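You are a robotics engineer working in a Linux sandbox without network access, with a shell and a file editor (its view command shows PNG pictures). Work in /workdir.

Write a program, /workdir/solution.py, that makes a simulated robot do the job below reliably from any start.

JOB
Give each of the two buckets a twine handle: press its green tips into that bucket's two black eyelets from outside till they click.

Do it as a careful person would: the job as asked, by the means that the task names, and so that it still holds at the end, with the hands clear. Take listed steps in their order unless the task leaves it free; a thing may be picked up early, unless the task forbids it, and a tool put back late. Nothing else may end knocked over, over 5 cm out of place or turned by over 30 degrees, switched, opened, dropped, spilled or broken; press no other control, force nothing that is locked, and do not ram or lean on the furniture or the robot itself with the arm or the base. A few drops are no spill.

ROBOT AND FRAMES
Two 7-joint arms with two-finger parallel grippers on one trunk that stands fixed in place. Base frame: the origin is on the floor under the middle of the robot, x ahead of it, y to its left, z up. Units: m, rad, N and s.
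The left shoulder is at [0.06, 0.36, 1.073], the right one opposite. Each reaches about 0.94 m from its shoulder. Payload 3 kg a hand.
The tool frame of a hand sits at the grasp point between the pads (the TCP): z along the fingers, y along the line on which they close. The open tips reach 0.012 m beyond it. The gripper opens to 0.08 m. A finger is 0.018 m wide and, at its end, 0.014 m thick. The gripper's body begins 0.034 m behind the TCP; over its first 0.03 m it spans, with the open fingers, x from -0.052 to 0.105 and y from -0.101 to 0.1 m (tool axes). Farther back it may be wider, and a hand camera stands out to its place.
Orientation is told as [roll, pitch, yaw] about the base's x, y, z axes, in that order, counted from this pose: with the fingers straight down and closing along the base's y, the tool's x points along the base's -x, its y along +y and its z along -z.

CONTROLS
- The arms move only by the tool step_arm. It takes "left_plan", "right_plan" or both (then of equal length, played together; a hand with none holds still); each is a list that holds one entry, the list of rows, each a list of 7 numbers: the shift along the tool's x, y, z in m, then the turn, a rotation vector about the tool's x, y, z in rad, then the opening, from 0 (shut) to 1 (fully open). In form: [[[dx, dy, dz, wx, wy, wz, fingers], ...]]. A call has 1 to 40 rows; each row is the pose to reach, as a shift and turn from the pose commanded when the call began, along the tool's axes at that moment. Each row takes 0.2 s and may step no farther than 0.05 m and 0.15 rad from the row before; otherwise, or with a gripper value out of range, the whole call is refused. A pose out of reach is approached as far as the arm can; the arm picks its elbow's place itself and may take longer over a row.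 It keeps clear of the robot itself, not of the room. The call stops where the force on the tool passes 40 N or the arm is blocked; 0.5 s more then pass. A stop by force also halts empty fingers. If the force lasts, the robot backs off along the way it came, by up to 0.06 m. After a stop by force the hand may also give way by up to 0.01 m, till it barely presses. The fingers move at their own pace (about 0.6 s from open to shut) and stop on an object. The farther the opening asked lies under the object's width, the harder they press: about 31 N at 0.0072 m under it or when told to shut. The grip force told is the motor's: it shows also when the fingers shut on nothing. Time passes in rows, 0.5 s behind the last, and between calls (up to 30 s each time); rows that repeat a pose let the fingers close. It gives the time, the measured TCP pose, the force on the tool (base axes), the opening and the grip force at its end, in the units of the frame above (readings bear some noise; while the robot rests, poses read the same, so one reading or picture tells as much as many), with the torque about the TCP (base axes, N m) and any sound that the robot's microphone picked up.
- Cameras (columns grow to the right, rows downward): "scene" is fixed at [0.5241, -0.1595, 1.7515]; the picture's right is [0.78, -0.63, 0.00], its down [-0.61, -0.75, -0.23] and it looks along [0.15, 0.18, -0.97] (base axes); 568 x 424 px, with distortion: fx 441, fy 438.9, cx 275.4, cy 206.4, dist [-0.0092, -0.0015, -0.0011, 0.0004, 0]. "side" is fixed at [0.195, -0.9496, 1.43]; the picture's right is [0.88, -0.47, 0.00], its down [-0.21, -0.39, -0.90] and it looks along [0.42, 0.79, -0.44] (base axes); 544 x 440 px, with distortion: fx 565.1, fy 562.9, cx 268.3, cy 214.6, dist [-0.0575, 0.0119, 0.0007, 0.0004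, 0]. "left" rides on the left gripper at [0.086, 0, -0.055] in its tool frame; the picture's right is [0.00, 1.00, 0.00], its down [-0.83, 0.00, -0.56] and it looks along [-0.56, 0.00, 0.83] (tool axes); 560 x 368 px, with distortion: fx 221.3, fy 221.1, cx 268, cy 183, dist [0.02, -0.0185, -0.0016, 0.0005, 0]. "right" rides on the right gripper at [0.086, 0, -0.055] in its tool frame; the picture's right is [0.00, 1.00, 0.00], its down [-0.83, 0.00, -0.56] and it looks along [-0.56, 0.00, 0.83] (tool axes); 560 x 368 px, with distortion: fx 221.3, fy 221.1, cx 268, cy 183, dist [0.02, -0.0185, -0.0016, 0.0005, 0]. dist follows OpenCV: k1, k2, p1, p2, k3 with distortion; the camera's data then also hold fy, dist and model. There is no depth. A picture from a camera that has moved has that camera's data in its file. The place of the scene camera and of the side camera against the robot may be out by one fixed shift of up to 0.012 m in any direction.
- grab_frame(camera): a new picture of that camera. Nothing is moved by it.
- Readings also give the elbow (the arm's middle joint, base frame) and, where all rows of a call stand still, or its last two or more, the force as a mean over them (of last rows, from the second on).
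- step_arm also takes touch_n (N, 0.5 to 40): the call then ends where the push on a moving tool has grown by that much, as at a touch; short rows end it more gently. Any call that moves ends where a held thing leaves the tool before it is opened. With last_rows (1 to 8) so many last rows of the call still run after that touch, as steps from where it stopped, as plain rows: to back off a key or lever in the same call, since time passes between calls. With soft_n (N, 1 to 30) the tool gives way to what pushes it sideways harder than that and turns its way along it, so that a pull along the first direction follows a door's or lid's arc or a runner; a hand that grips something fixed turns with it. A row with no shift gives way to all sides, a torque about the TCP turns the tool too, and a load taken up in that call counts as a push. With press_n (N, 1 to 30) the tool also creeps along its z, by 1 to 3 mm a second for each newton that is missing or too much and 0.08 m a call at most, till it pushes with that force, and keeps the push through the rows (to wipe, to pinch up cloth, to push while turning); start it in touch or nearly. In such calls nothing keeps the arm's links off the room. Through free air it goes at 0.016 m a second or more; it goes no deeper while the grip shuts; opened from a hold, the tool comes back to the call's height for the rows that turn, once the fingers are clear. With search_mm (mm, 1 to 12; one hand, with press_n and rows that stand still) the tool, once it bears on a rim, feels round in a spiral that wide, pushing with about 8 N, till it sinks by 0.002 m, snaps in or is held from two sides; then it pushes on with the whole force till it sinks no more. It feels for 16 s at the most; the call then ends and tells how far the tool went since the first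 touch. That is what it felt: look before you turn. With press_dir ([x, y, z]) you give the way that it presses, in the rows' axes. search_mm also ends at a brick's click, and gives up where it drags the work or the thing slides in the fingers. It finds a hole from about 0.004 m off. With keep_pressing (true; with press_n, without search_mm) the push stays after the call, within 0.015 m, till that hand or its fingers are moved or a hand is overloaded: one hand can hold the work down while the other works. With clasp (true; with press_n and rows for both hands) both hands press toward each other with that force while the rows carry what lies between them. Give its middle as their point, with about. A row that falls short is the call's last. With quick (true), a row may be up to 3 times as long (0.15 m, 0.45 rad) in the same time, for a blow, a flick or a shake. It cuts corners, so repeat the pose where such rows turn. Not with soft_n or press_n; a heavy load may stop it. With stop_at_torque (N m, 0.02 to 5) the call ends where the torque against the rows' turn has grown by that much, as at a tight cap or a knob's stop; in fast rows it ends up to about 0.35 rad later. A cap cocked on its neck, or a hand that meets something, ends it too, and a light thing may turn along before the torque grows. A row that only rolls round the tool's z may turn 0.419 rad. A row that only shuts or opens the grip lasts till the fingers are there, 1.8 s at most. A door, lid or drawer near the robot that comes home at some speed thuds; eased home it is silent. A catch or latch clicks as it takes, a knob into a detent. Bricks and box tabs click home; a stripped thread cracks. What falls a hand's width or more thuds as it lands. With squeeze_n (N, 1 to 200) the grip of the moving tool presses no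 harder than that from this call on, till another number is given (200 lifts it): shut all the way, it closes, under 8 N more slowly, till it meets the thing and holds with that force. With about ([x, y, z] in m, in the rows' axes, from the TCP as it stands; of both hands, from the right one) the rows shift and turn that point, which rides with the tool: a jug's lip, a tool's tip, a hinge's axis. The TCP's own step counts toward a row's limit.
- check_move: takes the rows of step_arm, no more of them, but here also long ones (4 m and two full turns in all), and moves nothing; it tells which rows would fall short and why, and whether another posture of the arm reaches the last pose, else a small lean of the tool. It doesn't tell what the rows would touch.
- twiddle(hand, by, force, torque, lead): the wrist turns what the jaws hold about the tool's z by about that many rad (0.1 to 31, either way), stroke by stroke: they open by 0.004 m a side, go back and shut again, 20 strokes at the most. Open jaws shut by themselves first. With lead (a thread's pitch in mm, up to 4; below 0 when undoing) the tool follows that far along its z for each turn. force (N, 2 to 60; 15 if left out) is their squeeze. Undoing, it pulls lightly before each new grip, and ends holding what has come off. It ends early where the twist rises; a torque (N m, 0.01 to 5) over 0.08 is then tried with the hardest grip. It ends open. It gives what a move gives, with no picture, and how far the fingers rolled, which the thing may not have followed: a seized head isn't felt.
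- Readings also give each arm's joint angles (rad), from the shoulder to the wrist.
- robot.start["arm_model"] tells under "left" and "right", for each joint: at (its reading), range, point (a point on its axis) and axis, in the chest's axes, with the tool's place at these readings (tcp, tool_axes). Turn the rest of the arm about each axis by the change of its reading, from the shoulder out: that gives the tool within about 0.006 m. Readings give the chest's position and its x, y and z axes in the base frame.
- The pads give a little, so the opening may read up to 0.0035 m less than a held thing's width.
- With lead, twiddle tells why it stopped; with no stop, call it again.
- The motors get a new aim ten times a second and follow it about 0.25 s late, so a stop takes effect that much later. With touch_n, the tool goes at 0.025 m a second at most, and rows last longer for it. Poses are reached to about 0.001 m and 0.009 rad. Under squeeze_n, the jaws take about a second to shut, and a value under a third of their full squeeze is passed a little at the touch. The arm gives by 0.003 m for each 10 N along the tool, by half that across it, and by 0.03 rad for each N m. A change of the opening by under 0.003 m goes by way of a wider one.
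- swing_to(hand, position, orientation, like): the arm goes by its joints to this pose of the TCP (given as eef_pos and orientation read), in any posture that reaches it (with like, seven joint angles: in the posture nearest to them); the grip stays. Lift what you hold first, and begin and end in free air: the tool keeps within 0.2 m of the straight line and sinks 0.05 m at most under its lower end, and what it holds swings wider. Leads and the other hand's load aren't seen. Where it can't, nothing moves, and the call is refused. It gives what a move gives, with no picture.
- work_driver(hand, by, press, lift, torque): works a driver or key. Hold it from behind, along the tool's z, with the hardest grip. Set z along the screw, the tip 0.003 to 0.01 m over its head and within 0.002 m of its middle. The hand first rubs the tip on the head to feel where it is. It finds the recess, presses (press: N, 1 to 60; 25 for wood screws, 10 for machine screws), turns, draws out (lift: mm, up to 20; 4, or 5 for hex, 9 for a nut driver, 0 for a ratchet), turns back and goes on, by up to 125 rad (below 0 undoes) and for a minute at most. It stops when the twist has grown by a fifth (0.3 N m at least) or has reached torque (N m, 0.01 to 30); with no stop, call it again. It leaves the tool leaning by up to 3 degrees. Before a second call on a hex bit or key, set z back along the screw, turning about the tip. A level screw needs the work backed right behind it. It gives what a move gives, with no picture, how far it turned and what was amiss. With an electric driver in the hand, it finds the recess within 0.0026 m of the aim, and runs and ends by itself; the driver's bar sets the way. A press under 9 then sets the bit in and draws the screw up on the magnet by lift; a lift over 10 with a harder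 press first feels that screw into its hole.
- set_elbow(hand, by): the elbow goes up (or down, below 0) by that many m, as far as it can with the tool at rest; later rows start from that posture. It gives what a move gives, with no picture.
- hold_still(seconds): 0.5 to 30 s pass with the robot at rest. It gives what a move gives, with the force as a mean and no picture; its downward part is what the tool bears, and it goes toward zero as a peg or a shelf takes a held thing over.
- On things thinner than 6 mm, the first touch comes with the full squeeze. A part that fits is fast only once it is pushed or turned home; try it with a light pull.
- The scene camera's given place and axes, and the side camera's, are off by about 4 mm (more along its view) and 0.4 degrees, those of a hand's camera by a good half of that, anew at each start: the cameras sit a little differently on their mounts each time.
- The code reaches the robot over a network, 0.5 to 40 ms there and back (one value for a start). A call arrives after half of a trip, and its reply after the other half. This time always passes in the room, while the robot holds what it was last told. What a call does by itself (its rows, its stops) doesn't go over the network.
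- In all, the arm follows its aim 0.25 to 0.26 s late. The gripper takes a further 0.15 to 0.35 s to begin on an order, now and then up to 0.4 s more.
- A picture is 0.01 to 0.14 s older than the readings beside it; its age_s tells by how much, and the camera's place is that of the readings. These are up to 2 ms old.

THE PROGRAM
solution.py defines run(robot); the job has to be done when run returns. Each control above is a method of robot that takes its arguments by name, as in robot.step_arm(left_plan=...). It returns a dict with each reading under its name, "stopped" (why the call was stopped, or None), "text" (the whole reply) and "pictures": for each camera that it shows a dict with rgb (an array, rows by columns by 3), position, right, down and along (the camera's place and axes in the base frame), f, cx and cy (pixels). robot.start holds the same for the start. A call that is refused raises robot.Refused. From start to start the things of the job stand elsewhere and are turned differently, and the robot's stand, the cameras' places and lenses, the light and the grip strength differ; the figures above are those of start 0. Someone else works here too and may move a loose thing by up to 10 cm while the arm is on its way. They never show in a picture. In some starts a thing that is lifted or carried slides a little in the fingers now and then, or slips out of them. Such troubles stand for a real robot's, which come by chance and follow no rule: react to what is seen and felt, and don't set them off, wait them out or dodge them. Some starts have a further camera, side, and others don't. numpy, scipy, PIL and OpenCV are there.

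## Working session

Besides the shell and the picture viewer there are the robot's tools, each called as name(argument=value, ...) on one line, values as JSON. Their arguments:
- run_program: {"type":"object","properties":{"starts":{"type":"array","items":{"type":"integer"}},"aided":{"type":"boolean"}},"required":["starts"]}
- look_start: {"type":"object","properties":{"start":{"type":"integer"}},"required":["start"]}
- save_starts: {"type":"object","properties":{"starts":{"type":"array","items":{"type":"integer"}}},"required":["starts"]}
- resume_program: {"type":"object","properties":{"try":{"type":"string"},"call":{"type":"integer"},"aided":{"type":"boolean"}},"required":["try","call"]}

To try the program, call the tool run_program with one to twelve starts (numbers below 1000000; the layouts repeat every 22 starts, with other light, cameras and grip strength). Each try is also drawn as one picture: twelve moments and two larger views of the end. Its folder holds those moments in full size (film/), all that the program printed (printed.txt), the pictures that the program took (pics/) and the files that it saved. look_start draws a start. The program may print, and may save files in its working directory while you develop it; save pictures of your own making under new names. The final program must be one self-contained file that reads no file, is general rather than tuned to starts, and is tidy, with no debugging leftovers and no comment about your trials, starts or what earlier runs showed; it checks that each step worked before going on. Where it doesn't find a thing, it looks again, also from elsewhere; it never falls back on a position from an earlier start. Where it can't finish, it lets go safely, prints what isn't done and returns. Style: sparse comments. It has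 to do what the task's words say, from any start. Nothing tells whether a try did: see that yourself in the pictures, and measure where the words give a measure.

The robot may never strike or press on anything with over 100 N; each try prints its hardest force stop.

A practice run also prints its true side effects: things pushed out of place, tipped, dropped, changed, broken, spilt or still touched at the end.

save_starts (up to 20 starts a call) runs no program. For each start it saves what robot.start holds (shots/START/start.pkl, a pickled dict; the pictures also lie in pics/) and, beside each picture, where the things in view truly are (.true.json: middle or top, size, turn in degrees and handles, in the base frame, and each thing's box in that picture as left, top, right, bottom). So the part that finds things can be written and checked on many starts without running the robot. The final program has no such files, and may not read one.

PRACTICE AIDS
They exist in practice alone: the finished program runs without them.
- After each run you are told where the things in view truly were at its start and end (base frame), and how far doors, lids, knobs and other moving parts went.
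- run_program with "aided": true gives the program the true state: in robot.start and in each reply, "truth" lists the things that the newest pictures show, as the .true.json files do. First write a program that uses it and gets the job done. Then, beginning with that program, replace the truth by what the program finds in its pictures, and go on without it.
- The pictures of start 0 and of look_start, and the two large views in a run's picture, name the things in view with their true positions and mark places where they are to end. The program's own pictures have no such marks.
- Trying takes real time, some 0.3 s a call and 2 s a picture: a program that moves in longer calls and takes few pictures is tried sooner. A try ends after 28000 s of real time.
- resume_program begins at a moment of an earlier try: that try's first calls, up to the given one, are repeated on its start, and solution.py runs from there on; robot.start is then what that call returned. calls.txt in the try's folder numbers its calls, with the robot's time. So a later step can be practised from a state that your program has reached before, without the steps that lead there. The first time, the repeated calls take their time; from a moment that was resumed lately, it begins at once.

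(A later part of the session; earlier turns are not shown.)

View /workdir/v/all0.png

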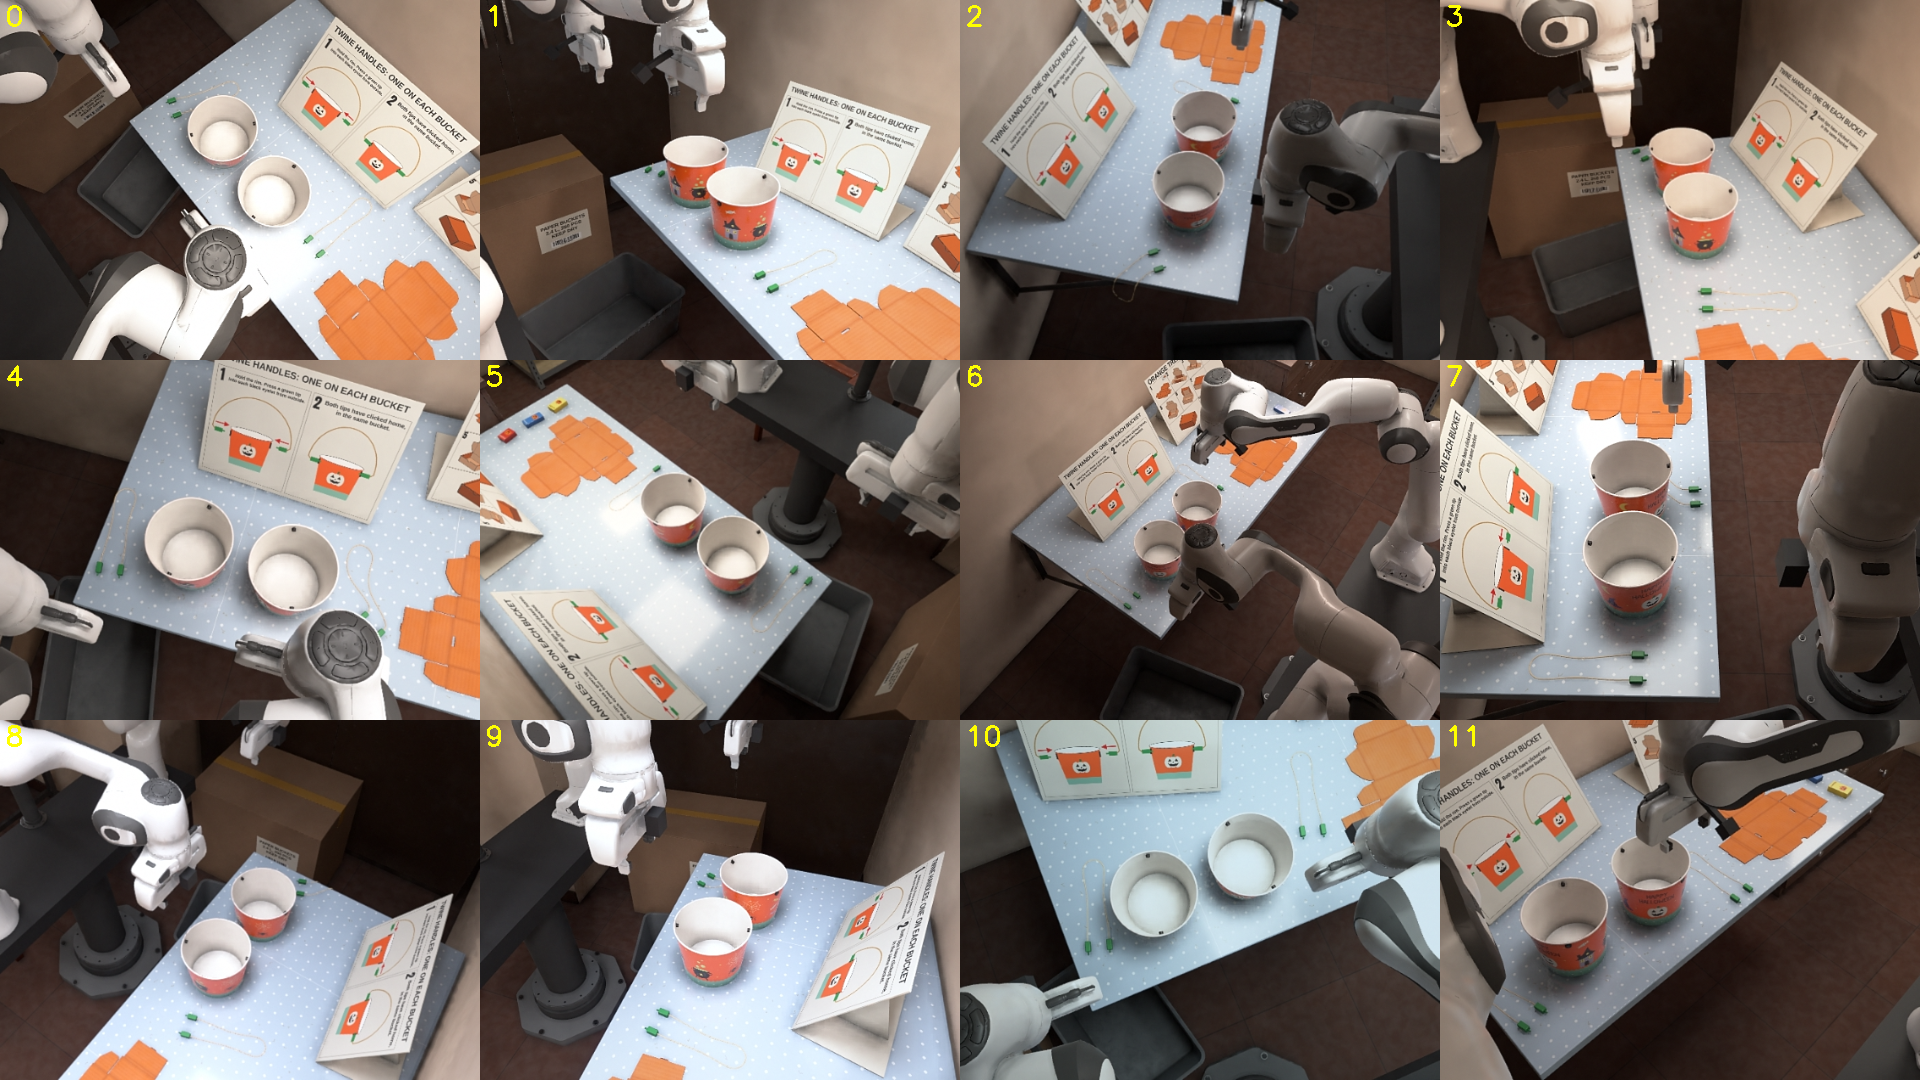

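View /workdir/v/all1.png

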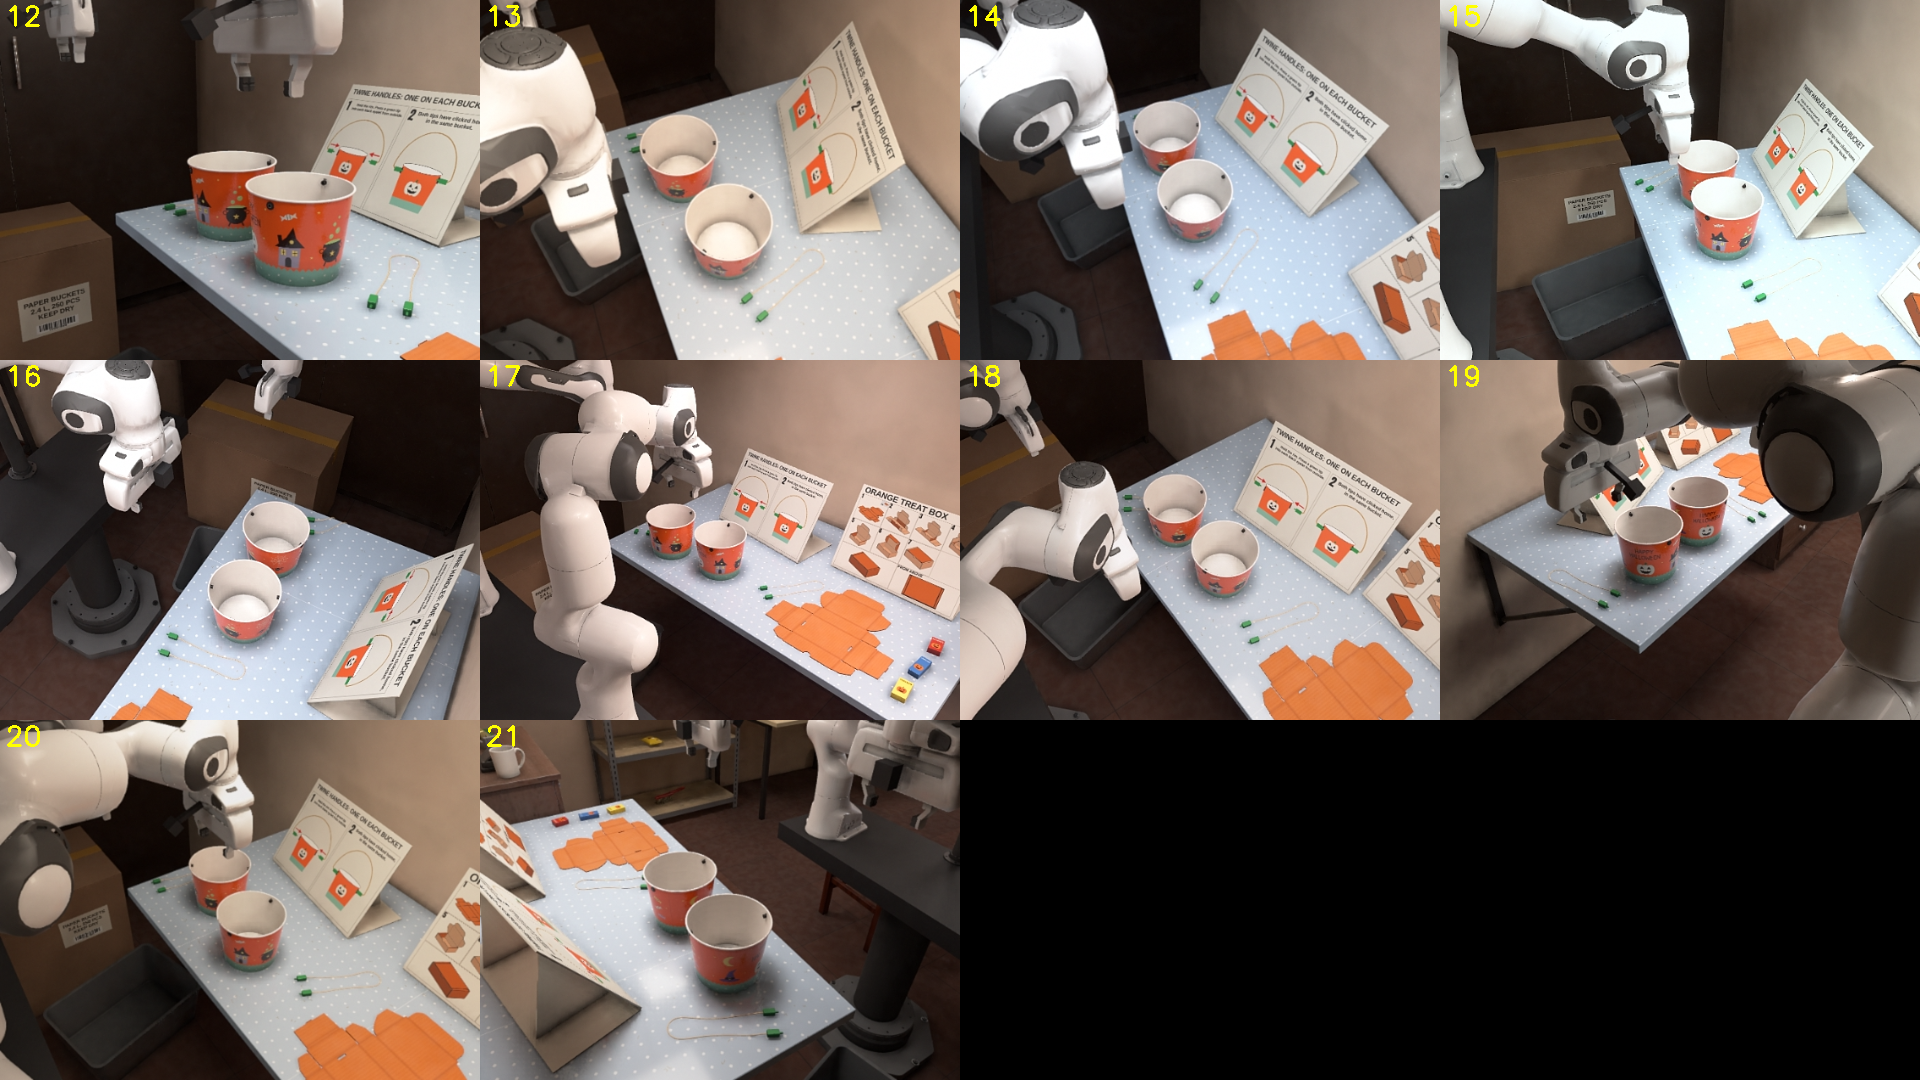

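```bash
cd /workdir; python3 -c "
import pickle,cv2,numpy as np,json
def g(s,c,x0,y0,x1,y1,k):
    d=pickle.load(open(f'shots/{s}/start.pkl','rb'))
    im=d['pictures'][c]['rgb'][y0:y1,x0:x1,::-1]
    return cv2.resize(im,None,fx=k,fy=k,interpolation=cv2.INTER_CUBIC)
a=g(4,'scene',220,0,520,200,3); b=g(12,'scene',180,170,510,390,3)[:600,:900]
c=g(4,'scene',100,140,400,340,3); d=g(21,'scene',170,180,470,380,3)
cv2.imwrite('v/z.png',np.vstack([np.hstack([a,b]),np.hstack([c,d])]))
"
```

```text
(no output)
```

View /workdir/v/z.png

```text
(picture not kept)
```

```bash
cd /workdir; ls; python3 -c "
import pickle,cv2,numpy as np,json,scipy
print(cv2.__version__,np.__version__,scipy.__version__)
for s in range(22):
    d=pickle.load(open(f'shots/{s}/start.pkl','rb'))
    print(s,[(c,np.round(d['pictures'][c]['position'],2).tolist(),round(d['pictures'][c]['f'])) for c in ('scene','side')],d['left_orientation'],d['right_orientation'])
"; cat shots/18/pics/000_scene.true.json | head -c 1500
```

```text
pics
shots
start0
v
4.12.0 2.3.5 1.16.1
0 [('scene', [0.52, -0.16, 1.75], 441), ('side', [0.2, -0.95, 1.43], 565)] [0.0, 0.0, 0.0] [0.0, 0.001, 0.0]
1 [('scene', [0.09, -0.96, 1.49], 580), ('side', [0.26, 0.63, 1.18], 489)] [0.0, 0.0, 0.0] [0.0, 0.0, 0.0]
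2 [('scene', [0.58, 0.64, 1.87], 580), ('side', [0.43, 0.65, 1.26], 488)] [0.0, 0.0, 0.0] [0.0, 0.0, 0.0]
3 [('scene', [0.47, -1.04, 1.61], 580), ('side', [-0.04, 0.84, 1.19], 565)] [0.0, 0.0, 0.0] [0.0, 0.0, 0.0]
4 [('scene', [0.42, -0.1, 1.77], 580), ('side', [0.26, -0.74, 1.25], 487)] [0.0, 0.0, 0.0] [0.0, 0.0, 0.0]
5 [('scene', [1.05, 0.37, 1.64], 426), ('side', [0.31, 0.77, 1.21], 455)] [0.0, 0.001, 0.0] [0.0, 0.0, 0.0]
6 [('scene', [0.12, 0.76, 2.25], 580), ('side', [0.06, -0.5, 1.16], 501)] [0.0, 0.0, 0.0] [0.0, 0.0, 0.0]
7 [('scene', [0.62, 0.65, 1.57], 566), ('side', [-0.01, -0.81, 1.33], 565)] [0.0, 0.0, 0.0] [0.0, 0.0, 0.0]
8 [('scene', [1.08, -0.62, 1.91], 570), ('side', [-0.16, 0.73, 1.34], 565)] [0.0, 0.0, 0.0] [0.0, 0.0, 0.0]
9 [('scene', [0.87, -0.74, 1.48], 446), ('side', [0.0, -0.52, 1.25], 539)] [0.0, 0.0, 0.0] [0.0, 0.0, 0.0]
10 [('scene', [0.52, 0.01, 1.81], 566), ('side', [-0.08, -0.91, 1.34], 565)] [0.0, 0.0, 0.0] [0.0, 0.0, 0.0]
11 [('scene', [0.12, 0.31, 1.63], 580), ('side', [0.22, 0.78, 1.11], 565)] [0.0, 0.0, 0.0] [0.0, 0.0, 0.0]
12 [('scene', [0.2, -0.72, 1.09], 580), ('side', [-0.24, -1.3, 1.27], 565)] [0.0, 0.0, 0.0] [0.0, 0.0, 0.0]
13 [('scene', [0.53, -0.48, 1.64], 522), ('side', [0.09, -0.57, 1.15], 506)] [0.0, 0.0, 0.0] [0.0, 0.0, 0.0]
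14 [('scene', [0.54, -0.47, 1.62], 454), ('side', [0.06, 0.64, 1.11], 498)] [0.0, 0.0, 0.0] [0.0, 0.0, 0.0]
15 [('scene', [0.34, -1.07, 1.56], 580), ('side', [-0.02, -1.49, 1.31], 565)] [0.0, 0.0, 0.0] [0.0, 0.0, 0.0]
16 [('scene', [1.01, -0.7, 1.85], 580), ('side', [0.27, 0.7, 1.14], 496)] [0.0, 0.0, 0.0] [0.0, 0.0, 0.0]
17 [('scene', [-0.29, -1.01, 1.73], 580), ('side', [0.16, 0.64, 1.19], 506)] [0.0, 0.0, 0.0] [0.0, 0.0, 0.0]
18 [('scene', [0.26, -0.56, 1.91], 580), ('side', [0.2, -0.65, 1.09], 466)] [0.0, 0.0, 0.0] [0.0, 0.0, 0.0]
19 [('scene', [0.01, 0.78, 1.57], 580), ('side', [0.33, -0.87, 1.19], 496)] [0.0, 0.0, 0.0] [0.0, 0.0, 0.0]
20 [('scene', [0.15, -0.81, 1.68], 580), ('side', [-0.09, -1.33, 1.42], 565)] [0.0, 0.0, 0.0] [0.0, 0.0, 0.0]
21 [('scene', [1.05, 0.54, 1.39], 479), ('side', [0.03, 0.75, 1.38], 565)] [0.0, 0.0, 0.0] [0.0, 0.0, 0.0]
{"time_s": 0.0, "things": [{"name": "tipped twine", "centre": [0.73, 0.278, 0.742], "corners": [[0.66, 0.351, 0.746], [0.634, 0.311, 0.746], [0.789, 0.218, 0.741], [0.809, 0.247, 0.741]], "top_z": 0.746, "box": [203, 161, 220, 176]}, {"name": "handle tip", "centre": [0.623, 0.319, 0.746], "size": [0.012, 0.012, 0.031], "yaw": -33.0, "tilt": 90, "foot_top_z": [0.74, 0.752], "box": [191, 173, 203, 179]}, {"name": "handle tip", "centre": [0.649, 0.359, 0.746], "size": [0.012, 0.012, 0.031], "yaw": -33.0, "tilt": 90, "foot_top_z": [0.74, 0.752], "box": [192, 159, 204, 165]}, {"name": "tipped twine", "centre": [0.785, -0.239, 0.742], "corners": [[0.694, -0.193, 0.746], [0.683, -0.24, 0.746], [0.861, -0.275, 0.741], [0.869, -0.24, 0.741]], "top_z": 0.746, "box": [344, 285, 425, 328]}, {"name": "handle tip", "centre": [0.681, -0.19, 0.746], "size": [0.012, 0.012, 0.031], "yaw": -13.0, "tilt": 90, "foot_top_z": [0.74, 0.752], "box":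 [331, 307, 345, 316]}, {"name": "handle tip", "centre": [0.67, -0.237, 0.746], "size": [0.012, 0.012, 0.031], "yaw": -13.0, "tilt": 90, "foot_top_z": [0.74, 0.752], "box": [340, 325, 354, 335]}, {"name": "eyelet bucket", "centre": [0.723, -0.036, 0.812], "size": [0.174, 0.174, 0.144], "yaw": 150.0, "tilt": 0, "foot_top_z": [0.74, 0.884], "box": [273, 189, 354, 280]}]}
```

```bash
mkdir -p /workdir/dev && cd /workdir && cat > dev/base.py <<'EOF'
import numpy as np, cv2, pickle
from scipy.spatial.transform import Rotation as Rot
R0=np.diag([-1.,1.,-1.])
def rz(a): return Rot.from_euler('z',a).as_matrix()
def ry(a): return Rot.from_euler('y',a).as_matrix()
def rx(a): return Rot.from_euler('x',a).as_matrix()
def down(yaw,pitch=0,roll=0): return rz(yaw)@ry(pitch)@rx(roll)@R0
class B:
    def __init__(s,robot):
        s.r=robot; s.last=robot.start; s.cmd={h:s.pose(h) for h in('left','right')}
        s.g={h:(1.0 if s.last[h+'_grip_width']>0.07 else 0.0) for h in('left','right')}
        s.log=[]
    def pose(s,h):
        return np.array(s.last[h+'_eef_pos']),Rot.from_euler('xyz',s.last[h+'_orientation']).as_matrix()@R0
    def move(s,h,p=None,R=None,g=None,step=0.04,turn=0.13,hold=0,**kw):
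        p0,Ra=s.cmd[h]
        p=p0 if p is None else np.array(p,float); R=Ra if R is None else R
        if g is not None: s.g[h]=g
        d=Ra.T@(p-p0); w=Rot.from_matrix(Ra.T@R).as_rotvec()
        n=max(1,int(np.ceil(max(np.linalg.norm(d)/step,np.linalg.norm(w)/turn))))
        n=min(n,40-hold)
        rows=[[*(d*k/n),*(w*k/n),s.g[h]] for k in range(1,n+1)]
        rows+=[rows[-1]]*hold
        o=s.r.step_arm(**{h+'_plan':[[[float(x) for x in r] for r in rows]]},**kw)
        s.last=o
        s.cmd[h]=s.pose(h) if (o['stopped'] or 'press_n' in kw or 'soft_n' in kw) else (p,R)
        e=s.pose(h)[0]-p
        print(h,'t',o['time'],'pos',o[h+'_eef_pos'],'err',np.round(e*1000,1),'F',o[h+'_force'],'w',o[h+'_grip_width'],'stop',o['stopped'],list(o.get('pictures',{})))
        return o
    def grab(s,c,name=None):
        o=s.r.grab_frame(camera=c)
        pic=o['pictures'][c]
        s.log.append(dict(name=name,cam=c,pic=pic,truth=o.get('truth'),read={k:v for k,v in s.last.items() if k not in('pictures','text','truth')}))
        return o
    def save(s): pickle.dump(s.log,open('log.pkl','wb'))
EOF
cat > dev/e1.py <<'EOF'
def run(robot):
    b=B(robot)
    print(robot.start['truth'])
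    print([m for m in dir(robot) if not m.startswith('_')])
    o=b.move('left',[0.58,0.25,0.95]); print(o['text']); print(o.keys())
    o=b.grab('left'); print(o['text']); print(o.keys())
    b.move('left',[0.63,0.246,0.80],down(np.radians(9))); b.grab('left')
    b.move('left',[0.636,0.222,0.77],down(np.radians(9))); b.grab('left')
    c=np.array([0.71,-0.135,0]); a=np.radians(12); u=np.array([np.cos(a),np.sin(a),0])
    b.move('right',c-0.15*u+[0,0,1.0],down(a)); b.grab('right')
    b.move('right',c-0.13*u+[0,0,0.87],down(a)); b.grab('right')
    b.move('right',c-0.105*u+[0,0,0.87],down(a)); b.grab('right')
    b.move('right',c-0.13*u+[0,0,0.87],down(a,np.radians(-35))); b.grab('right')
    b.move('right',c-0.10*u+[0,0,0.86],down(a,np.radians(-45))); b.grab('right')
    b.move('right',c-0.13*u+[0,0,0.95],down(a));
    b.move('right',c+0.08*u+[0,0,0.92],down(a)); b.grab('right')
    b.move('right',c-0.08*u+[0,0,0.92],down(a,np.radians(20))); b.grab('right')
    b.save()
EOF
cat dev/base.py dev/e1.py > solution.py
```

```text
(no output)
```

run_program(starts=[4], aided=true)

```text
start 4: the program ran to its end; ended at 15 s after 21 calls; force stops 0; side effects: none; picture: runs/003_start4/film.png
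truly, at the start (base frame, m): tipped twine middle [0.744, 0.264, 0.742]; handle tip middle [0.638, 0.222, 0.746], turned 9.0 degrees; handle tip middle [0.63, 0.27, 0.746], turned 9.0 degrees; tipped twine middle [0.764, -0.301, 0.742]; handle tip middle [0.683, -0.307, 0.746], turned -34.0 degrees; handle tip middle [0.656, -0.347, 0.746], turned -34.0 degrees; eyelet bucket middle [0.71, -0.135, 0.812], turned 147.0 degrees; eyelet bucket middle [0.71, 0.075, 0.812], turned 123.0 degrees; orange treat box left inner wall middle [0.688, -0.417, 0.741], turned to 0.0 degrees (shut 90.0, open 0.0); orange treat box left front ear middle [0.613, -0.478, 0.741], turned to -0.0 degrees (shut 90.0, open 0.0); orange treat box left wall top middle [0.688, -0.444, 0.741], turned to -0.0 degrees (shut 90.0, open 0.0)
truly, at the end (base frame, m): tipped twine middle [0.744, 0.264, 0.742]; handle tip middle [0.638, 0.222, 0.746], turned 9.0 degrees; handle tip middle [0.63, 0.27, 0.746], turned 9.0 degrees; tipped twine middle [0.764, -0.301, 0.742]; handle tip middle [0.683, -0.307, 0.746], turned -34.0 degrees; handle tip middle [0.656, -0.347, 0.746], turned -34.0 degrees; eyelet bucket middle [0.71, -0.135, 0.812], turned 147.0 degrees; eyelet bucket middle [0.719, 0.063, 0.812], turned 124.0 degrees; orange treat box left inner wall middle [0.688, -0.417, 0.741], turned to 0.0 degrees (shut 90.0, open 0.0); orange treat box left wall top middle [0.688, -0.444, 0.741], turned to -0.0 degrees (shut 90.0, open 0.0); orange treat box left outer wall middle [0.688, -0.472, 0.741], turned to -0.0 degrees (shut 90.0, open 0.0); orange treat box left front ear middle [0.613, -0.478, 0.741], turned to -0.0 degrees (shut 90.0, open 0.0); leaflet middle [1.01, -0.081, 0.873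], turned -94.0 degrees; orange treat box left back ear middle [0.763, -0.478, 0.741], turned to 0.0 degrees (shut 90.0, open 0.0); orange treat box left lid wing middle [0.84, -0.491, 0.741], turned to 0.0 degrees (shut 90.0, open 0.0)
truly, parts that move: orange treat box left inner wall turns from 90 (shut) to 0 (open) degrees: 0 at the start, 0 to 0 on the way, 0 at the end; orange treat box left front ear turns from 90 (shut) to 0 (open) degrees: -0 at the start, -0 to -0 on the way, -0 at the end; orange treat box left wall top turns from 90 (shut) to 0 (open) degrees: -0 at the start, -0 to -0 on the way, -0 at the end; orange treat box left outer wall turns from 90 (shut) to 0 (open) degrees: -0 at the start, -0 to -0 on the way, -0 at the end; orange treat box left back ear turns from 90 (shut) to 0 (open) degrees: 0 at the start, 0 to 0 on the way, 0 at the end; orange treat box left lid wing turns from 90 (shut) to 0 (open) degrees: 0 at the start, 0 to 0 on the way, 0 at the end; orange treat box front wall turns from 90 (shut) to 0 (open) degrees: 0 at the start, 0 to 0 on the way, 0 at the end
], 'pivot': [0.688, -0.448, 0.741], 'now': -0.0, 'shut_open': [90.0, 0.0]}]
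['Refused', 'start']
left t 1.3 pos [0.579, 0.2471, 0.9517] err [-1.  -2.9  1.7] F [0.1, -1.4, 1.0] w 0.08 stop None []
time: 1.3
left_eef_pos: [0.579, 0.2471, 0.9517]
left_orientation: [0.0, 0.004, 0.0]
left_force: [0.1, -1.4, 1.0]
left_torque: [0.04, -0.02, -0.02]
left_grip_width: 0.08
left_finger_force: 0.0
left_joint angles: [0.127, 0.115, 0.087, 2.26, -0.012, 0.771, 0.222]
left_elbow: [0.1754, 0.3366, 1.3781]
right_eef_pos: [0.502, -0.1796, 1.0404]
right_orientation: [0.0, -0.002, 0.0]
right_force: [-1.0, -0.6, 0.0]
right_torque: [0.01, -0.03, 0.0]
right_grip_width: 0.0799
right_finger_force: 0.0
right_joint angles: [0.288, -0.173, 0.098, 2.349, 0.019, 0.963, 0.372]
right_elbow: [0.0835, -0.3455, 1.3978]
left joints allow a turn about the tool's z of: [3.84, -1.745]
chest position: [-0.0001, -0.0001, 1.0729]
chest axes: [[1.0, 0.0, 0.0003], [0.0, 1.0, 0.0001], [-0.0003, -0.0001, 1.0]]
dict_keys(['stopped', 'text', 'time', 'left_eef_pos', 'left_orientation', 'left_force', 'left_torque', 'left_grip_width', 'left_finger_force', 'left_joint angles', 'left_elbow', 'right_eef_pos', 'right_orientation', 'right_force', 'right_torque', 'right_grip_width', 'right_finger_force', 'right_joint angles', 'right_elbow', "left joints allow a turn about the tool's z of", 'chest position', 'chest axes', 'truth', 'pictures'])
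taken
dict_keys(['stopped', 'text', 'taken', 'truth', 'pictures'])
left t 2.8 pos [0.6294, 0.2467, 0.8038] err [-0.6  0.7  3.8] F [0.2, -1.1, -1.0] w 0.08 stop None []
left t 3.5 pos [0.636, 0.2233, 0.7728] err [0.  1.3 2.8] F [0.6, 0.9, 1.3] w 0.08 stop None []
right t 4.5 pos [0.5649, -0.1674, 0.9998] err [ 1.6 -1.2 -0.2] F [-0.7, 0.3, 0.1] w 0.0799 stop None []
right t 5.8 pos [0.5838, -0.165, 0.8696] err [ 1.  -3.  -0.4] F [0.3, 0.2, 1.0] w 0.0799 stop None []
right t 6.5 pos [0.6076, -0.1582, 0.8694] err [ 0.3 -1.4 -0.6] F [0.2, 0.8, 0.2] w 0.0799 stop None []
right t 8.3 pos [0.5837, -0.1629, 0.8707] err [ 0.9 -0.9  0.7] F [0.1, -0.4, 0.1] w 0.0799 stop None []
right t 9.4 pos [0.6125, -0.156, 0.8615] err [ 0.3 -0.2  1.5] F [0.2, 0.3, 0.1] w 0.0799 stop None []
right t 11.4 pos [0.5812, -0.1625, 0.9508] err [-1.6 -0.5  0.8] F [0.7, 0.5, -0.2] w 0.0799 stop None []
right t 13.1 pos [0.7862, -0.1184, 0.9222] err [-2.1 -0.   2.2] F [-0.5, -0.1, 0.8] w 0.0799 stop None []
right t 14.6 pos [0.6356, -0.1493, 0.9227] err [3.9 2.3 2.7] F [-0.3, 0.3, 0.4] w 0.0799 stop None []
```

```bash
cd /workdir; ls -R runs/003_start4 | head -70; cat runs/003_start4/calls.txt | cut -c1-200 | head -8; cat > dev/mont.py <<'EOF'
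import sys,pickle,cv2,numpy as np
def mont(ims,cols,fn):
    h=max(i.shape[0] for i in ims); w=max(i.shape[1] for i in ims)
    ims=[cv2.copyMakeBorder(i,0,h-i.shape[0],0,w-i.shape[1],0) for i in ims]
    while len(ims)%cols: ims.append(ims[0]*0)
    cv2.imwrite(fn,np.vstack([np.hstack(ims[r:r+cols]) for r in range(0,len(ims),cols)]))
if __name__=='__main__':
    L=pickle.load(open(sys.argv[1]+'/log.pkl','rb'))
    ims=[]
    idx=eval(sys.argv[3]) if len(sys.argv)>3 else range(len(L))
    k=float(sys.argv[4]) if len(sys.argv)>4 else 1
    for i in idx:
        e=L[i]
        im=cv2.resize(e['pic']['rgb'][:,:,::-1],None,fx=k,fy=k,interpolation=cv2.INTER_CUBIC); cv2.putText(im,f"{i} {e.get('name') or ''}",(5,20),0,0.6,(0,255,255),2); ims.append(im)
    mont(ims,int(sys.argv[2]),'v/m.png')
EOF
python3 dev/mont.py runs/003_start4 3
```

```text
runs/003_start4:
calls.txt
film
film.png
log.pkl
pics
printed.txt
solution.py

runs/003_start4/film:
00_0s.png
01_0s.png
02_6s.png
03_6s.png
04_6s.png
05_6s.png
06_11s.png
07_11s.png
08_11s.png
09_11s.png
10_15s.png
11_15s.png

runs/003_start4/pics:
000_left.json
000_left.png
000_right.json
000_right.png
000_scene.json
000_scene.png
000_side.json
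000_side.png
002_left.json
002_left.png
004_left.json
004_left.png
006_left.json
006_left.png
008_right.json
008_right.png
011_right.json
011_right.png
013_right.json
013_right.png
015_right.json
015_right.png
017_right.json
017_right.png
021_right.json
021_right.png
023_right.json
023_right.png
1 1.3 s step_arm
2 1.3 s grab_frame
3 2.8 s step_arm
4 2.8 s grab_frame
5 3.5 s step_arm
6 3.6 s grab_frame
7 4.5 s step_arm
8 4.5 s grab_frame
```

View /workdir/v/m.png

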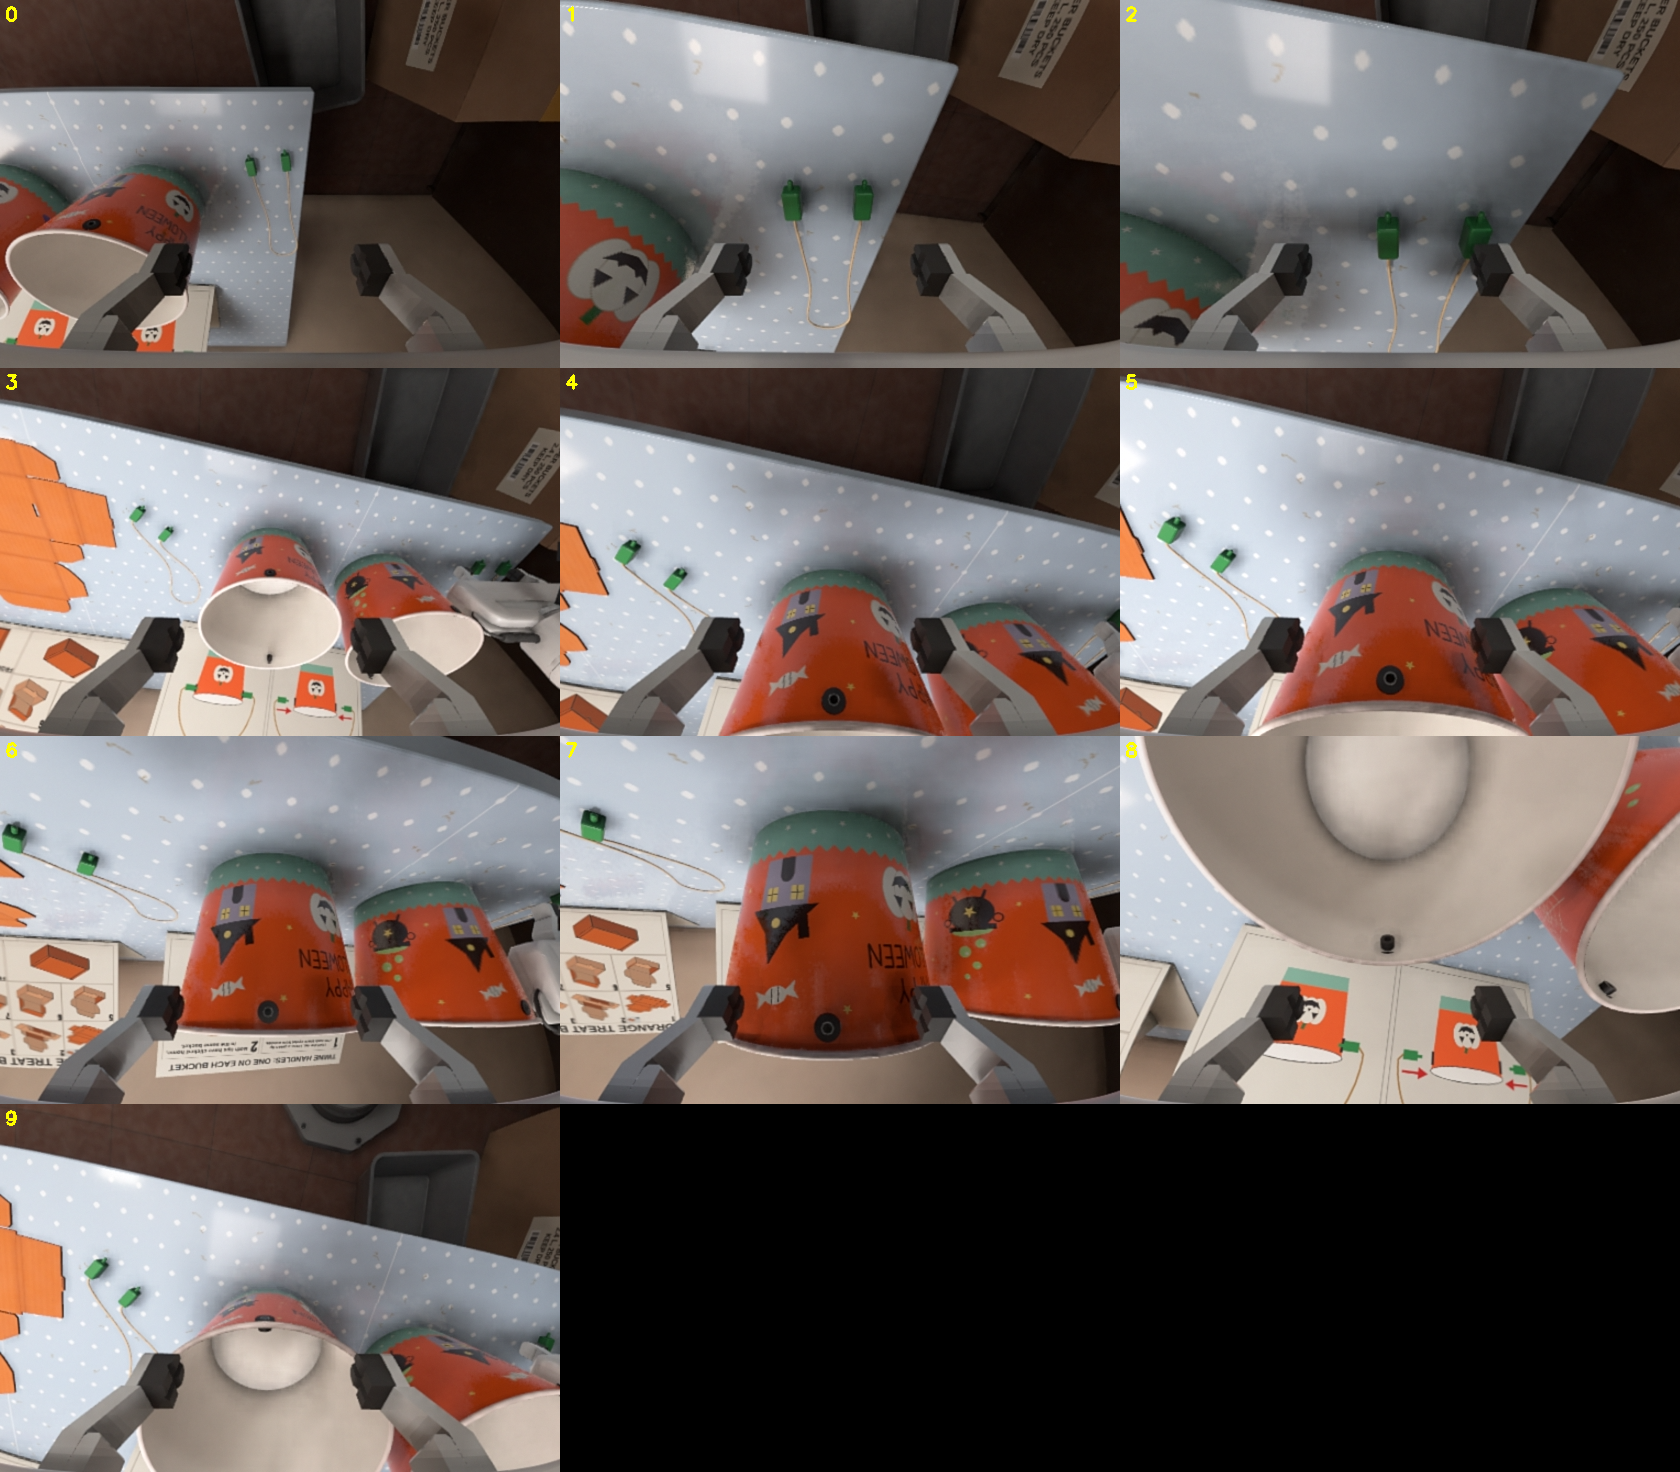

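```bash
cd /workdir; python3 -c "
import pickle,cv2,numpy as np,sys
sys.path.insert(0,'dev')
from mont import mont
L=pickle.load(open('runs/003_start4/log.pkl','rb'))
def g(i,x,y,r=35,k=8,gam=0.6):
    im=L[i]['pic']['rgb'][y-r:y+r,x-r:x+r,::-1]
    im=(255*(im/255.)**gam).astype(np.uint8)
    return cv2.resize(im,None,fx=k,fy=k,interpolation=cv2.INTER_CUBIC)
mont([g(2,268,237),g(2,355,235),g(5,270,310),g(7,267,291),g(8,267,206),g(9,264,220)],3,'v/m.png')
for e in L: print(e['pic']['position'],e['pic']['along'],e['pic']['age_s'])
print(L[5]['truth'])
"
```

```text
[0.4945 0.2482 1.0052] [ 5.591e-01 -8.000e-04 -8.291e-01] 0.1
[0.5459 0.2344 0.8574] [ 0.5527  0.0882 -0.8287] 0.108
[0.5524 0.2106 0.8262] [ 0.5534  0.0894 -0.8281] 0.112
[ 0.4813 -0.1856  1.0536] [ 0.5484  0.1181 -0.8278] 0.084
[ 0.5001 -0.1831  0.9234] [ 0.5498  0.1169 -0.8271] 0.086
[ 0.5241 -0.1763  0.9231] [ 0.5505  0.1171 -0.8267] 0.113
[ 0.4849 -0.1843  0.866 ] [ 0.9132  0.1945 -0.3582] 0.096
[ 0.5158 -0.177   0.8393] [ 0.9596  0.2069 -0.1907] 0.115
[ 0.7031 -0.1361  0.9765] [ 0.5472  0.1162 -0.8288] 0.085
[ 0.5752 -0.1627  1.0022] [ 0.2413  0.0534 -0.969 ] 0.099
[{'name': 'tipped twine', 'centre': [0.744, 0.264, 0.742], 'corners': [[0.823, 0.295, 0.741], [0.643, 0.272, 0.746], [0.651, 0.224, 0.746], [0.829, 0.26, 0.741]], 'top_z': 0.746}, {'name': 'handle tip', 'centre': [0.638, 0.222, 0.746], 'size': [0.012, 0.012, 0.031], 'yaw': 9.0, 'tilt': 90, 'foot_top_z': [0.74, 0.752]}, {'name': 'handle tip', 'centre': [0.63, 0.27, 0.746], 'size': [0.012, 0.012, 0.031], 'yaw': 9.0, 'tilt': 90, 'foot_top_z': [0.74, 0.752]}, {'name': 'tipped twine', 'centre': [0.764, -0.301, 0.742], 'corners': [[0.834, -0.258, 0.741], [0.667, -0.355, 0.746], [0.674, -0.359, 0.746], [0.844, -0.293, 0.741]], 'top_z': 0.746}, {'name':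 'handle tip', 'centre': [0.683, -0.307, 0.746], 'size': [0.012, 0.012, 0.031], 'yaw': -34.0, 'tilt': 90, 'foot_top_z': [0.74, 0.752]}, {'name': 'handle tip', 'centre': [0.656, -0.347, 0.746], 'size': [0.012, 0.012, 0.031], 'yaw': -34.0, 'tilt': 90, 'foot_top_z': [0.74, 0.752]}, {'name': 'eyelet bucket', 'centre': [0.71, -0.135, 0.812], 'size': [0.174, 0.174, 0.144], 'yaw': 147.0, 'tilt': 0, 'foot_top_z': [0.74, 0.884]}, {'name': 'eyelet bucket', 'centre': [0.719, 0.063, 0.812], 'size': [0.174, 0.174, 0.144], 'yaw': 124.0, 'tilt': 0, 'foot_top_z': [0.74, 0.884]}, {'name': 'orange treat box left inner wall', 'centre': [0.688, -0.417, 0.741], 'handles': [[0.688, -0.401, 0.741]], 'moves': 'turns', 'axis': [1.0, 0.0, 0.0], 'pivot': [0.688, -0.441, 0.741], 'now': 0.0, 'shut_open': [90.0, 0.0]}, {'name': 'orange treat box left wall top', 'centre': [0.688, -0.444, 0.741], 'moves': 'turns', 'axis': [1.0, 0.0, 0.0], 'pivot': [0.688, -0.448, 0.741], 'now': -0.0, 'shut_open': [90.0, 0.0]}, {'name': 'orange treat box left front ear', 'centre': [0.613, -0.478, 0.741], 'handles': [[0.617, -0.461, 0.741]], 'moves': 'turns', 'axis': [1.0, 0.0, 0.0], 'pivot': [0.611, -0.5, 0.741], 'now': -0.0, 'shut_open': [90.0, 0.0]}, {'name': 'orange treat box left outer wall', 'centre': [0.688, -0.472, 0.741], 'moves': 'turns', 'axis': [1.0, 0.0, 0.0], 'pivot': [0.688, -0.497, 0.741], 'now': -0.0, 'shut_open': [90.0, 0.0]}, {'name': 'orange treat box left back ear', 'centre': [0.763, -0.478, 0.741], 'handles': [[0.759, -0.461, 0.741]], 'moves': 'turns', 'axis': [1.0, 0.0, 0.0], 'pivot': [0.765, -0.5, 0.741], 'now': 0.0, 'shut_open': [90.0, 0.0]}, {'name': 'leaflet', 'centre': [1.01, -0.081, 0.873], 'size': [0.42, 0.193, 0.265], 'yaw': -94.0, 'tilt': 0, 'foot_top_z': [0.74, 1.005]}, {'name': 'orange treat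 box left lid wing', 'centre': [0.84, -0.491, 0.741], 'handles': [[0.851, -0.476, 0.741]], 'moves': 'turns', 'axis': [1.0, 0.0, 0.0], 'pivot': [0.837, -0.508, 0.741], 'now': 0.0, 'shut_open': [90.0, 0.0]}, {'name': 'orange treat box front wall', 'centre': [0.612, -0.58, 0.741], 'moves': 'turns', 'axis': [0.0, 1.0, 0.0], 'pivot': [0.637, -0.58, 0.741], 'now': 0.0, 'shut_open': [90.0, 0.0]}]
```

View /workdir/v/m.png

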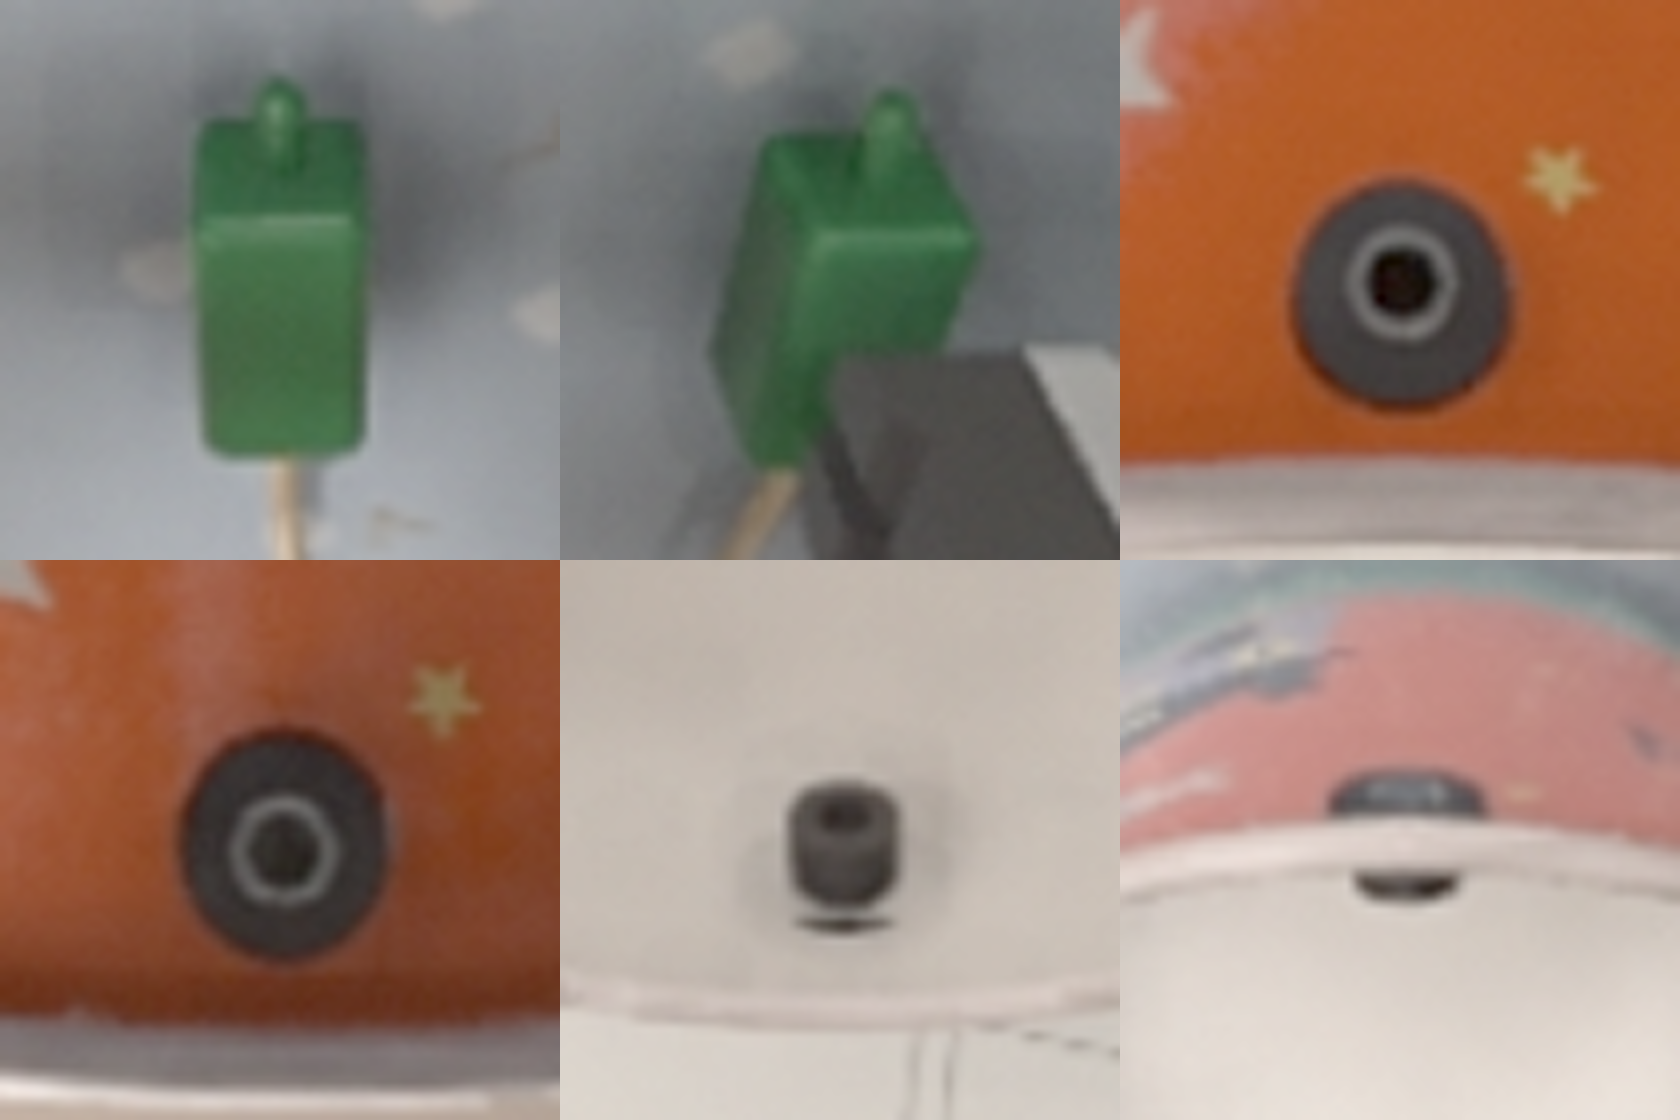

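```bash
cd /workdir; cat >> dev/base.py <<'EOF'
def Kof(p): return np.array([[p['f'],0,p['cx']],[0,p.get('fy',p['f']),p['cy']],[0,0,1.]])
def Rof(p): return np.array([p['right'],p['down'],p['along']],float)
def proj(p,X):
    X=np.asarray(X,float); c=(X-p['position'])@Rof(p).T
    x,y=c[...,0]/c[...,2],c[...,1]/c[...,2]; k1,k2,p1,p2,k3=p['dist']; r2=x*x+y*y
    k=1+r2*(k1+r2*(k2+r2*k3))
    return np.stack([p['f']*(x*k+2*p1*x*y+p2*(r2+2*x*x))+p['cx'],p['fy']*(y*k+p1*(r2+2*y*y)+2*p2*x*y)+p['cy']],-1)
def ray(p,uv):
    n=cv2.undistortPointsIter(np.array(uv,float).reshape(-1,1,2),Kof(p),np.array(p['dist'],float),None,None,(3,30,1e-8)).reshape(-1,2)
    d=np.c_[n,np.ones(len(n))]@Rof(p)
    return (d/np.linalg.norm(d,axis=1)[:,None]).reshape(np.shape(uv)[:-1]+(3,))
def tri(obs):
    A=np.zeros((3,3));b=np.zeros(3)
    for p,uv in obs:
        d=ray(p,uv);M=np.eye(3)-np.outer(d,d);A+=M;b+=M@p['position']
    return np.linalg.solve(A,b)
EOF
python3 -c "
import sys;sys.path.insert(0,'dev')
from base import *
L=pickle.load(open('runs/003_start4/log.pkl','rb'))
def z(x,y,u,v): return (x-35+(u%560+.5)/8-.5,y-35+(v%560+.5)/8-.5)
o=[(L[5]['pic'],z(270,310,1402,282)),(L[7]['pic'],z(267,291,284,851)),(L[9]['pic'],z(264,220,1408,795))]
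X=tri(o);print(X,np.hypot(X[0]-.71,X[1]+.135),[proj(p,X)-uv for p,uv in o])
for p,uv in o:
    d=(X-p['position'])@p['along'];print(d,d/p['f']*1000/8)
p=L[2]['pic']
def onz(uv,zz):
    d=ray(p,uv);return p['position']+d*(zz-p['position'][2])/d[2]
a=np.radians(9);u=np.array([np.cos(a),np.sin(a),0]);v=np.array([-u[1],u[0],0])
for nm,(uu,vv),zz in [('pin end',(280,75),.746),('front top',(280,222),.752),('front bottom',(280,120),.740),('back top',(283,460),.752),('l',(193,230),.752),('r',(368,230),.752),('pl',(255,110),.746),('pr',(305,110),.746)]:
    Y=onz(z(268,237,uu,vv),zz)-[0.638,0.222,0];print(nm,round(Y@u*1000,1),round(Y@v*1000,1))
"
```

```text
[ 0.62842304 -0.15322407  0.87077313] 0.08358778283889083 [array([ 0.021533 , -0.6826377]), array([-0.25285731,  0.40769184]), array([0.17313252, 0.27242875])]
0.10339064654054561 0.05839959700663444
0.10699038120797044 0.060432885905993244
0.1407013698913543 0.07947433907103156
pin end -15.9 2.1
front top -9.7 2.1
front bottom -6.7 2.1
back top 12.4 2.2
l -9.0 -3.1
r -9.0 7.3
pl -13.1 0.6
pr -13.1 3.6
```

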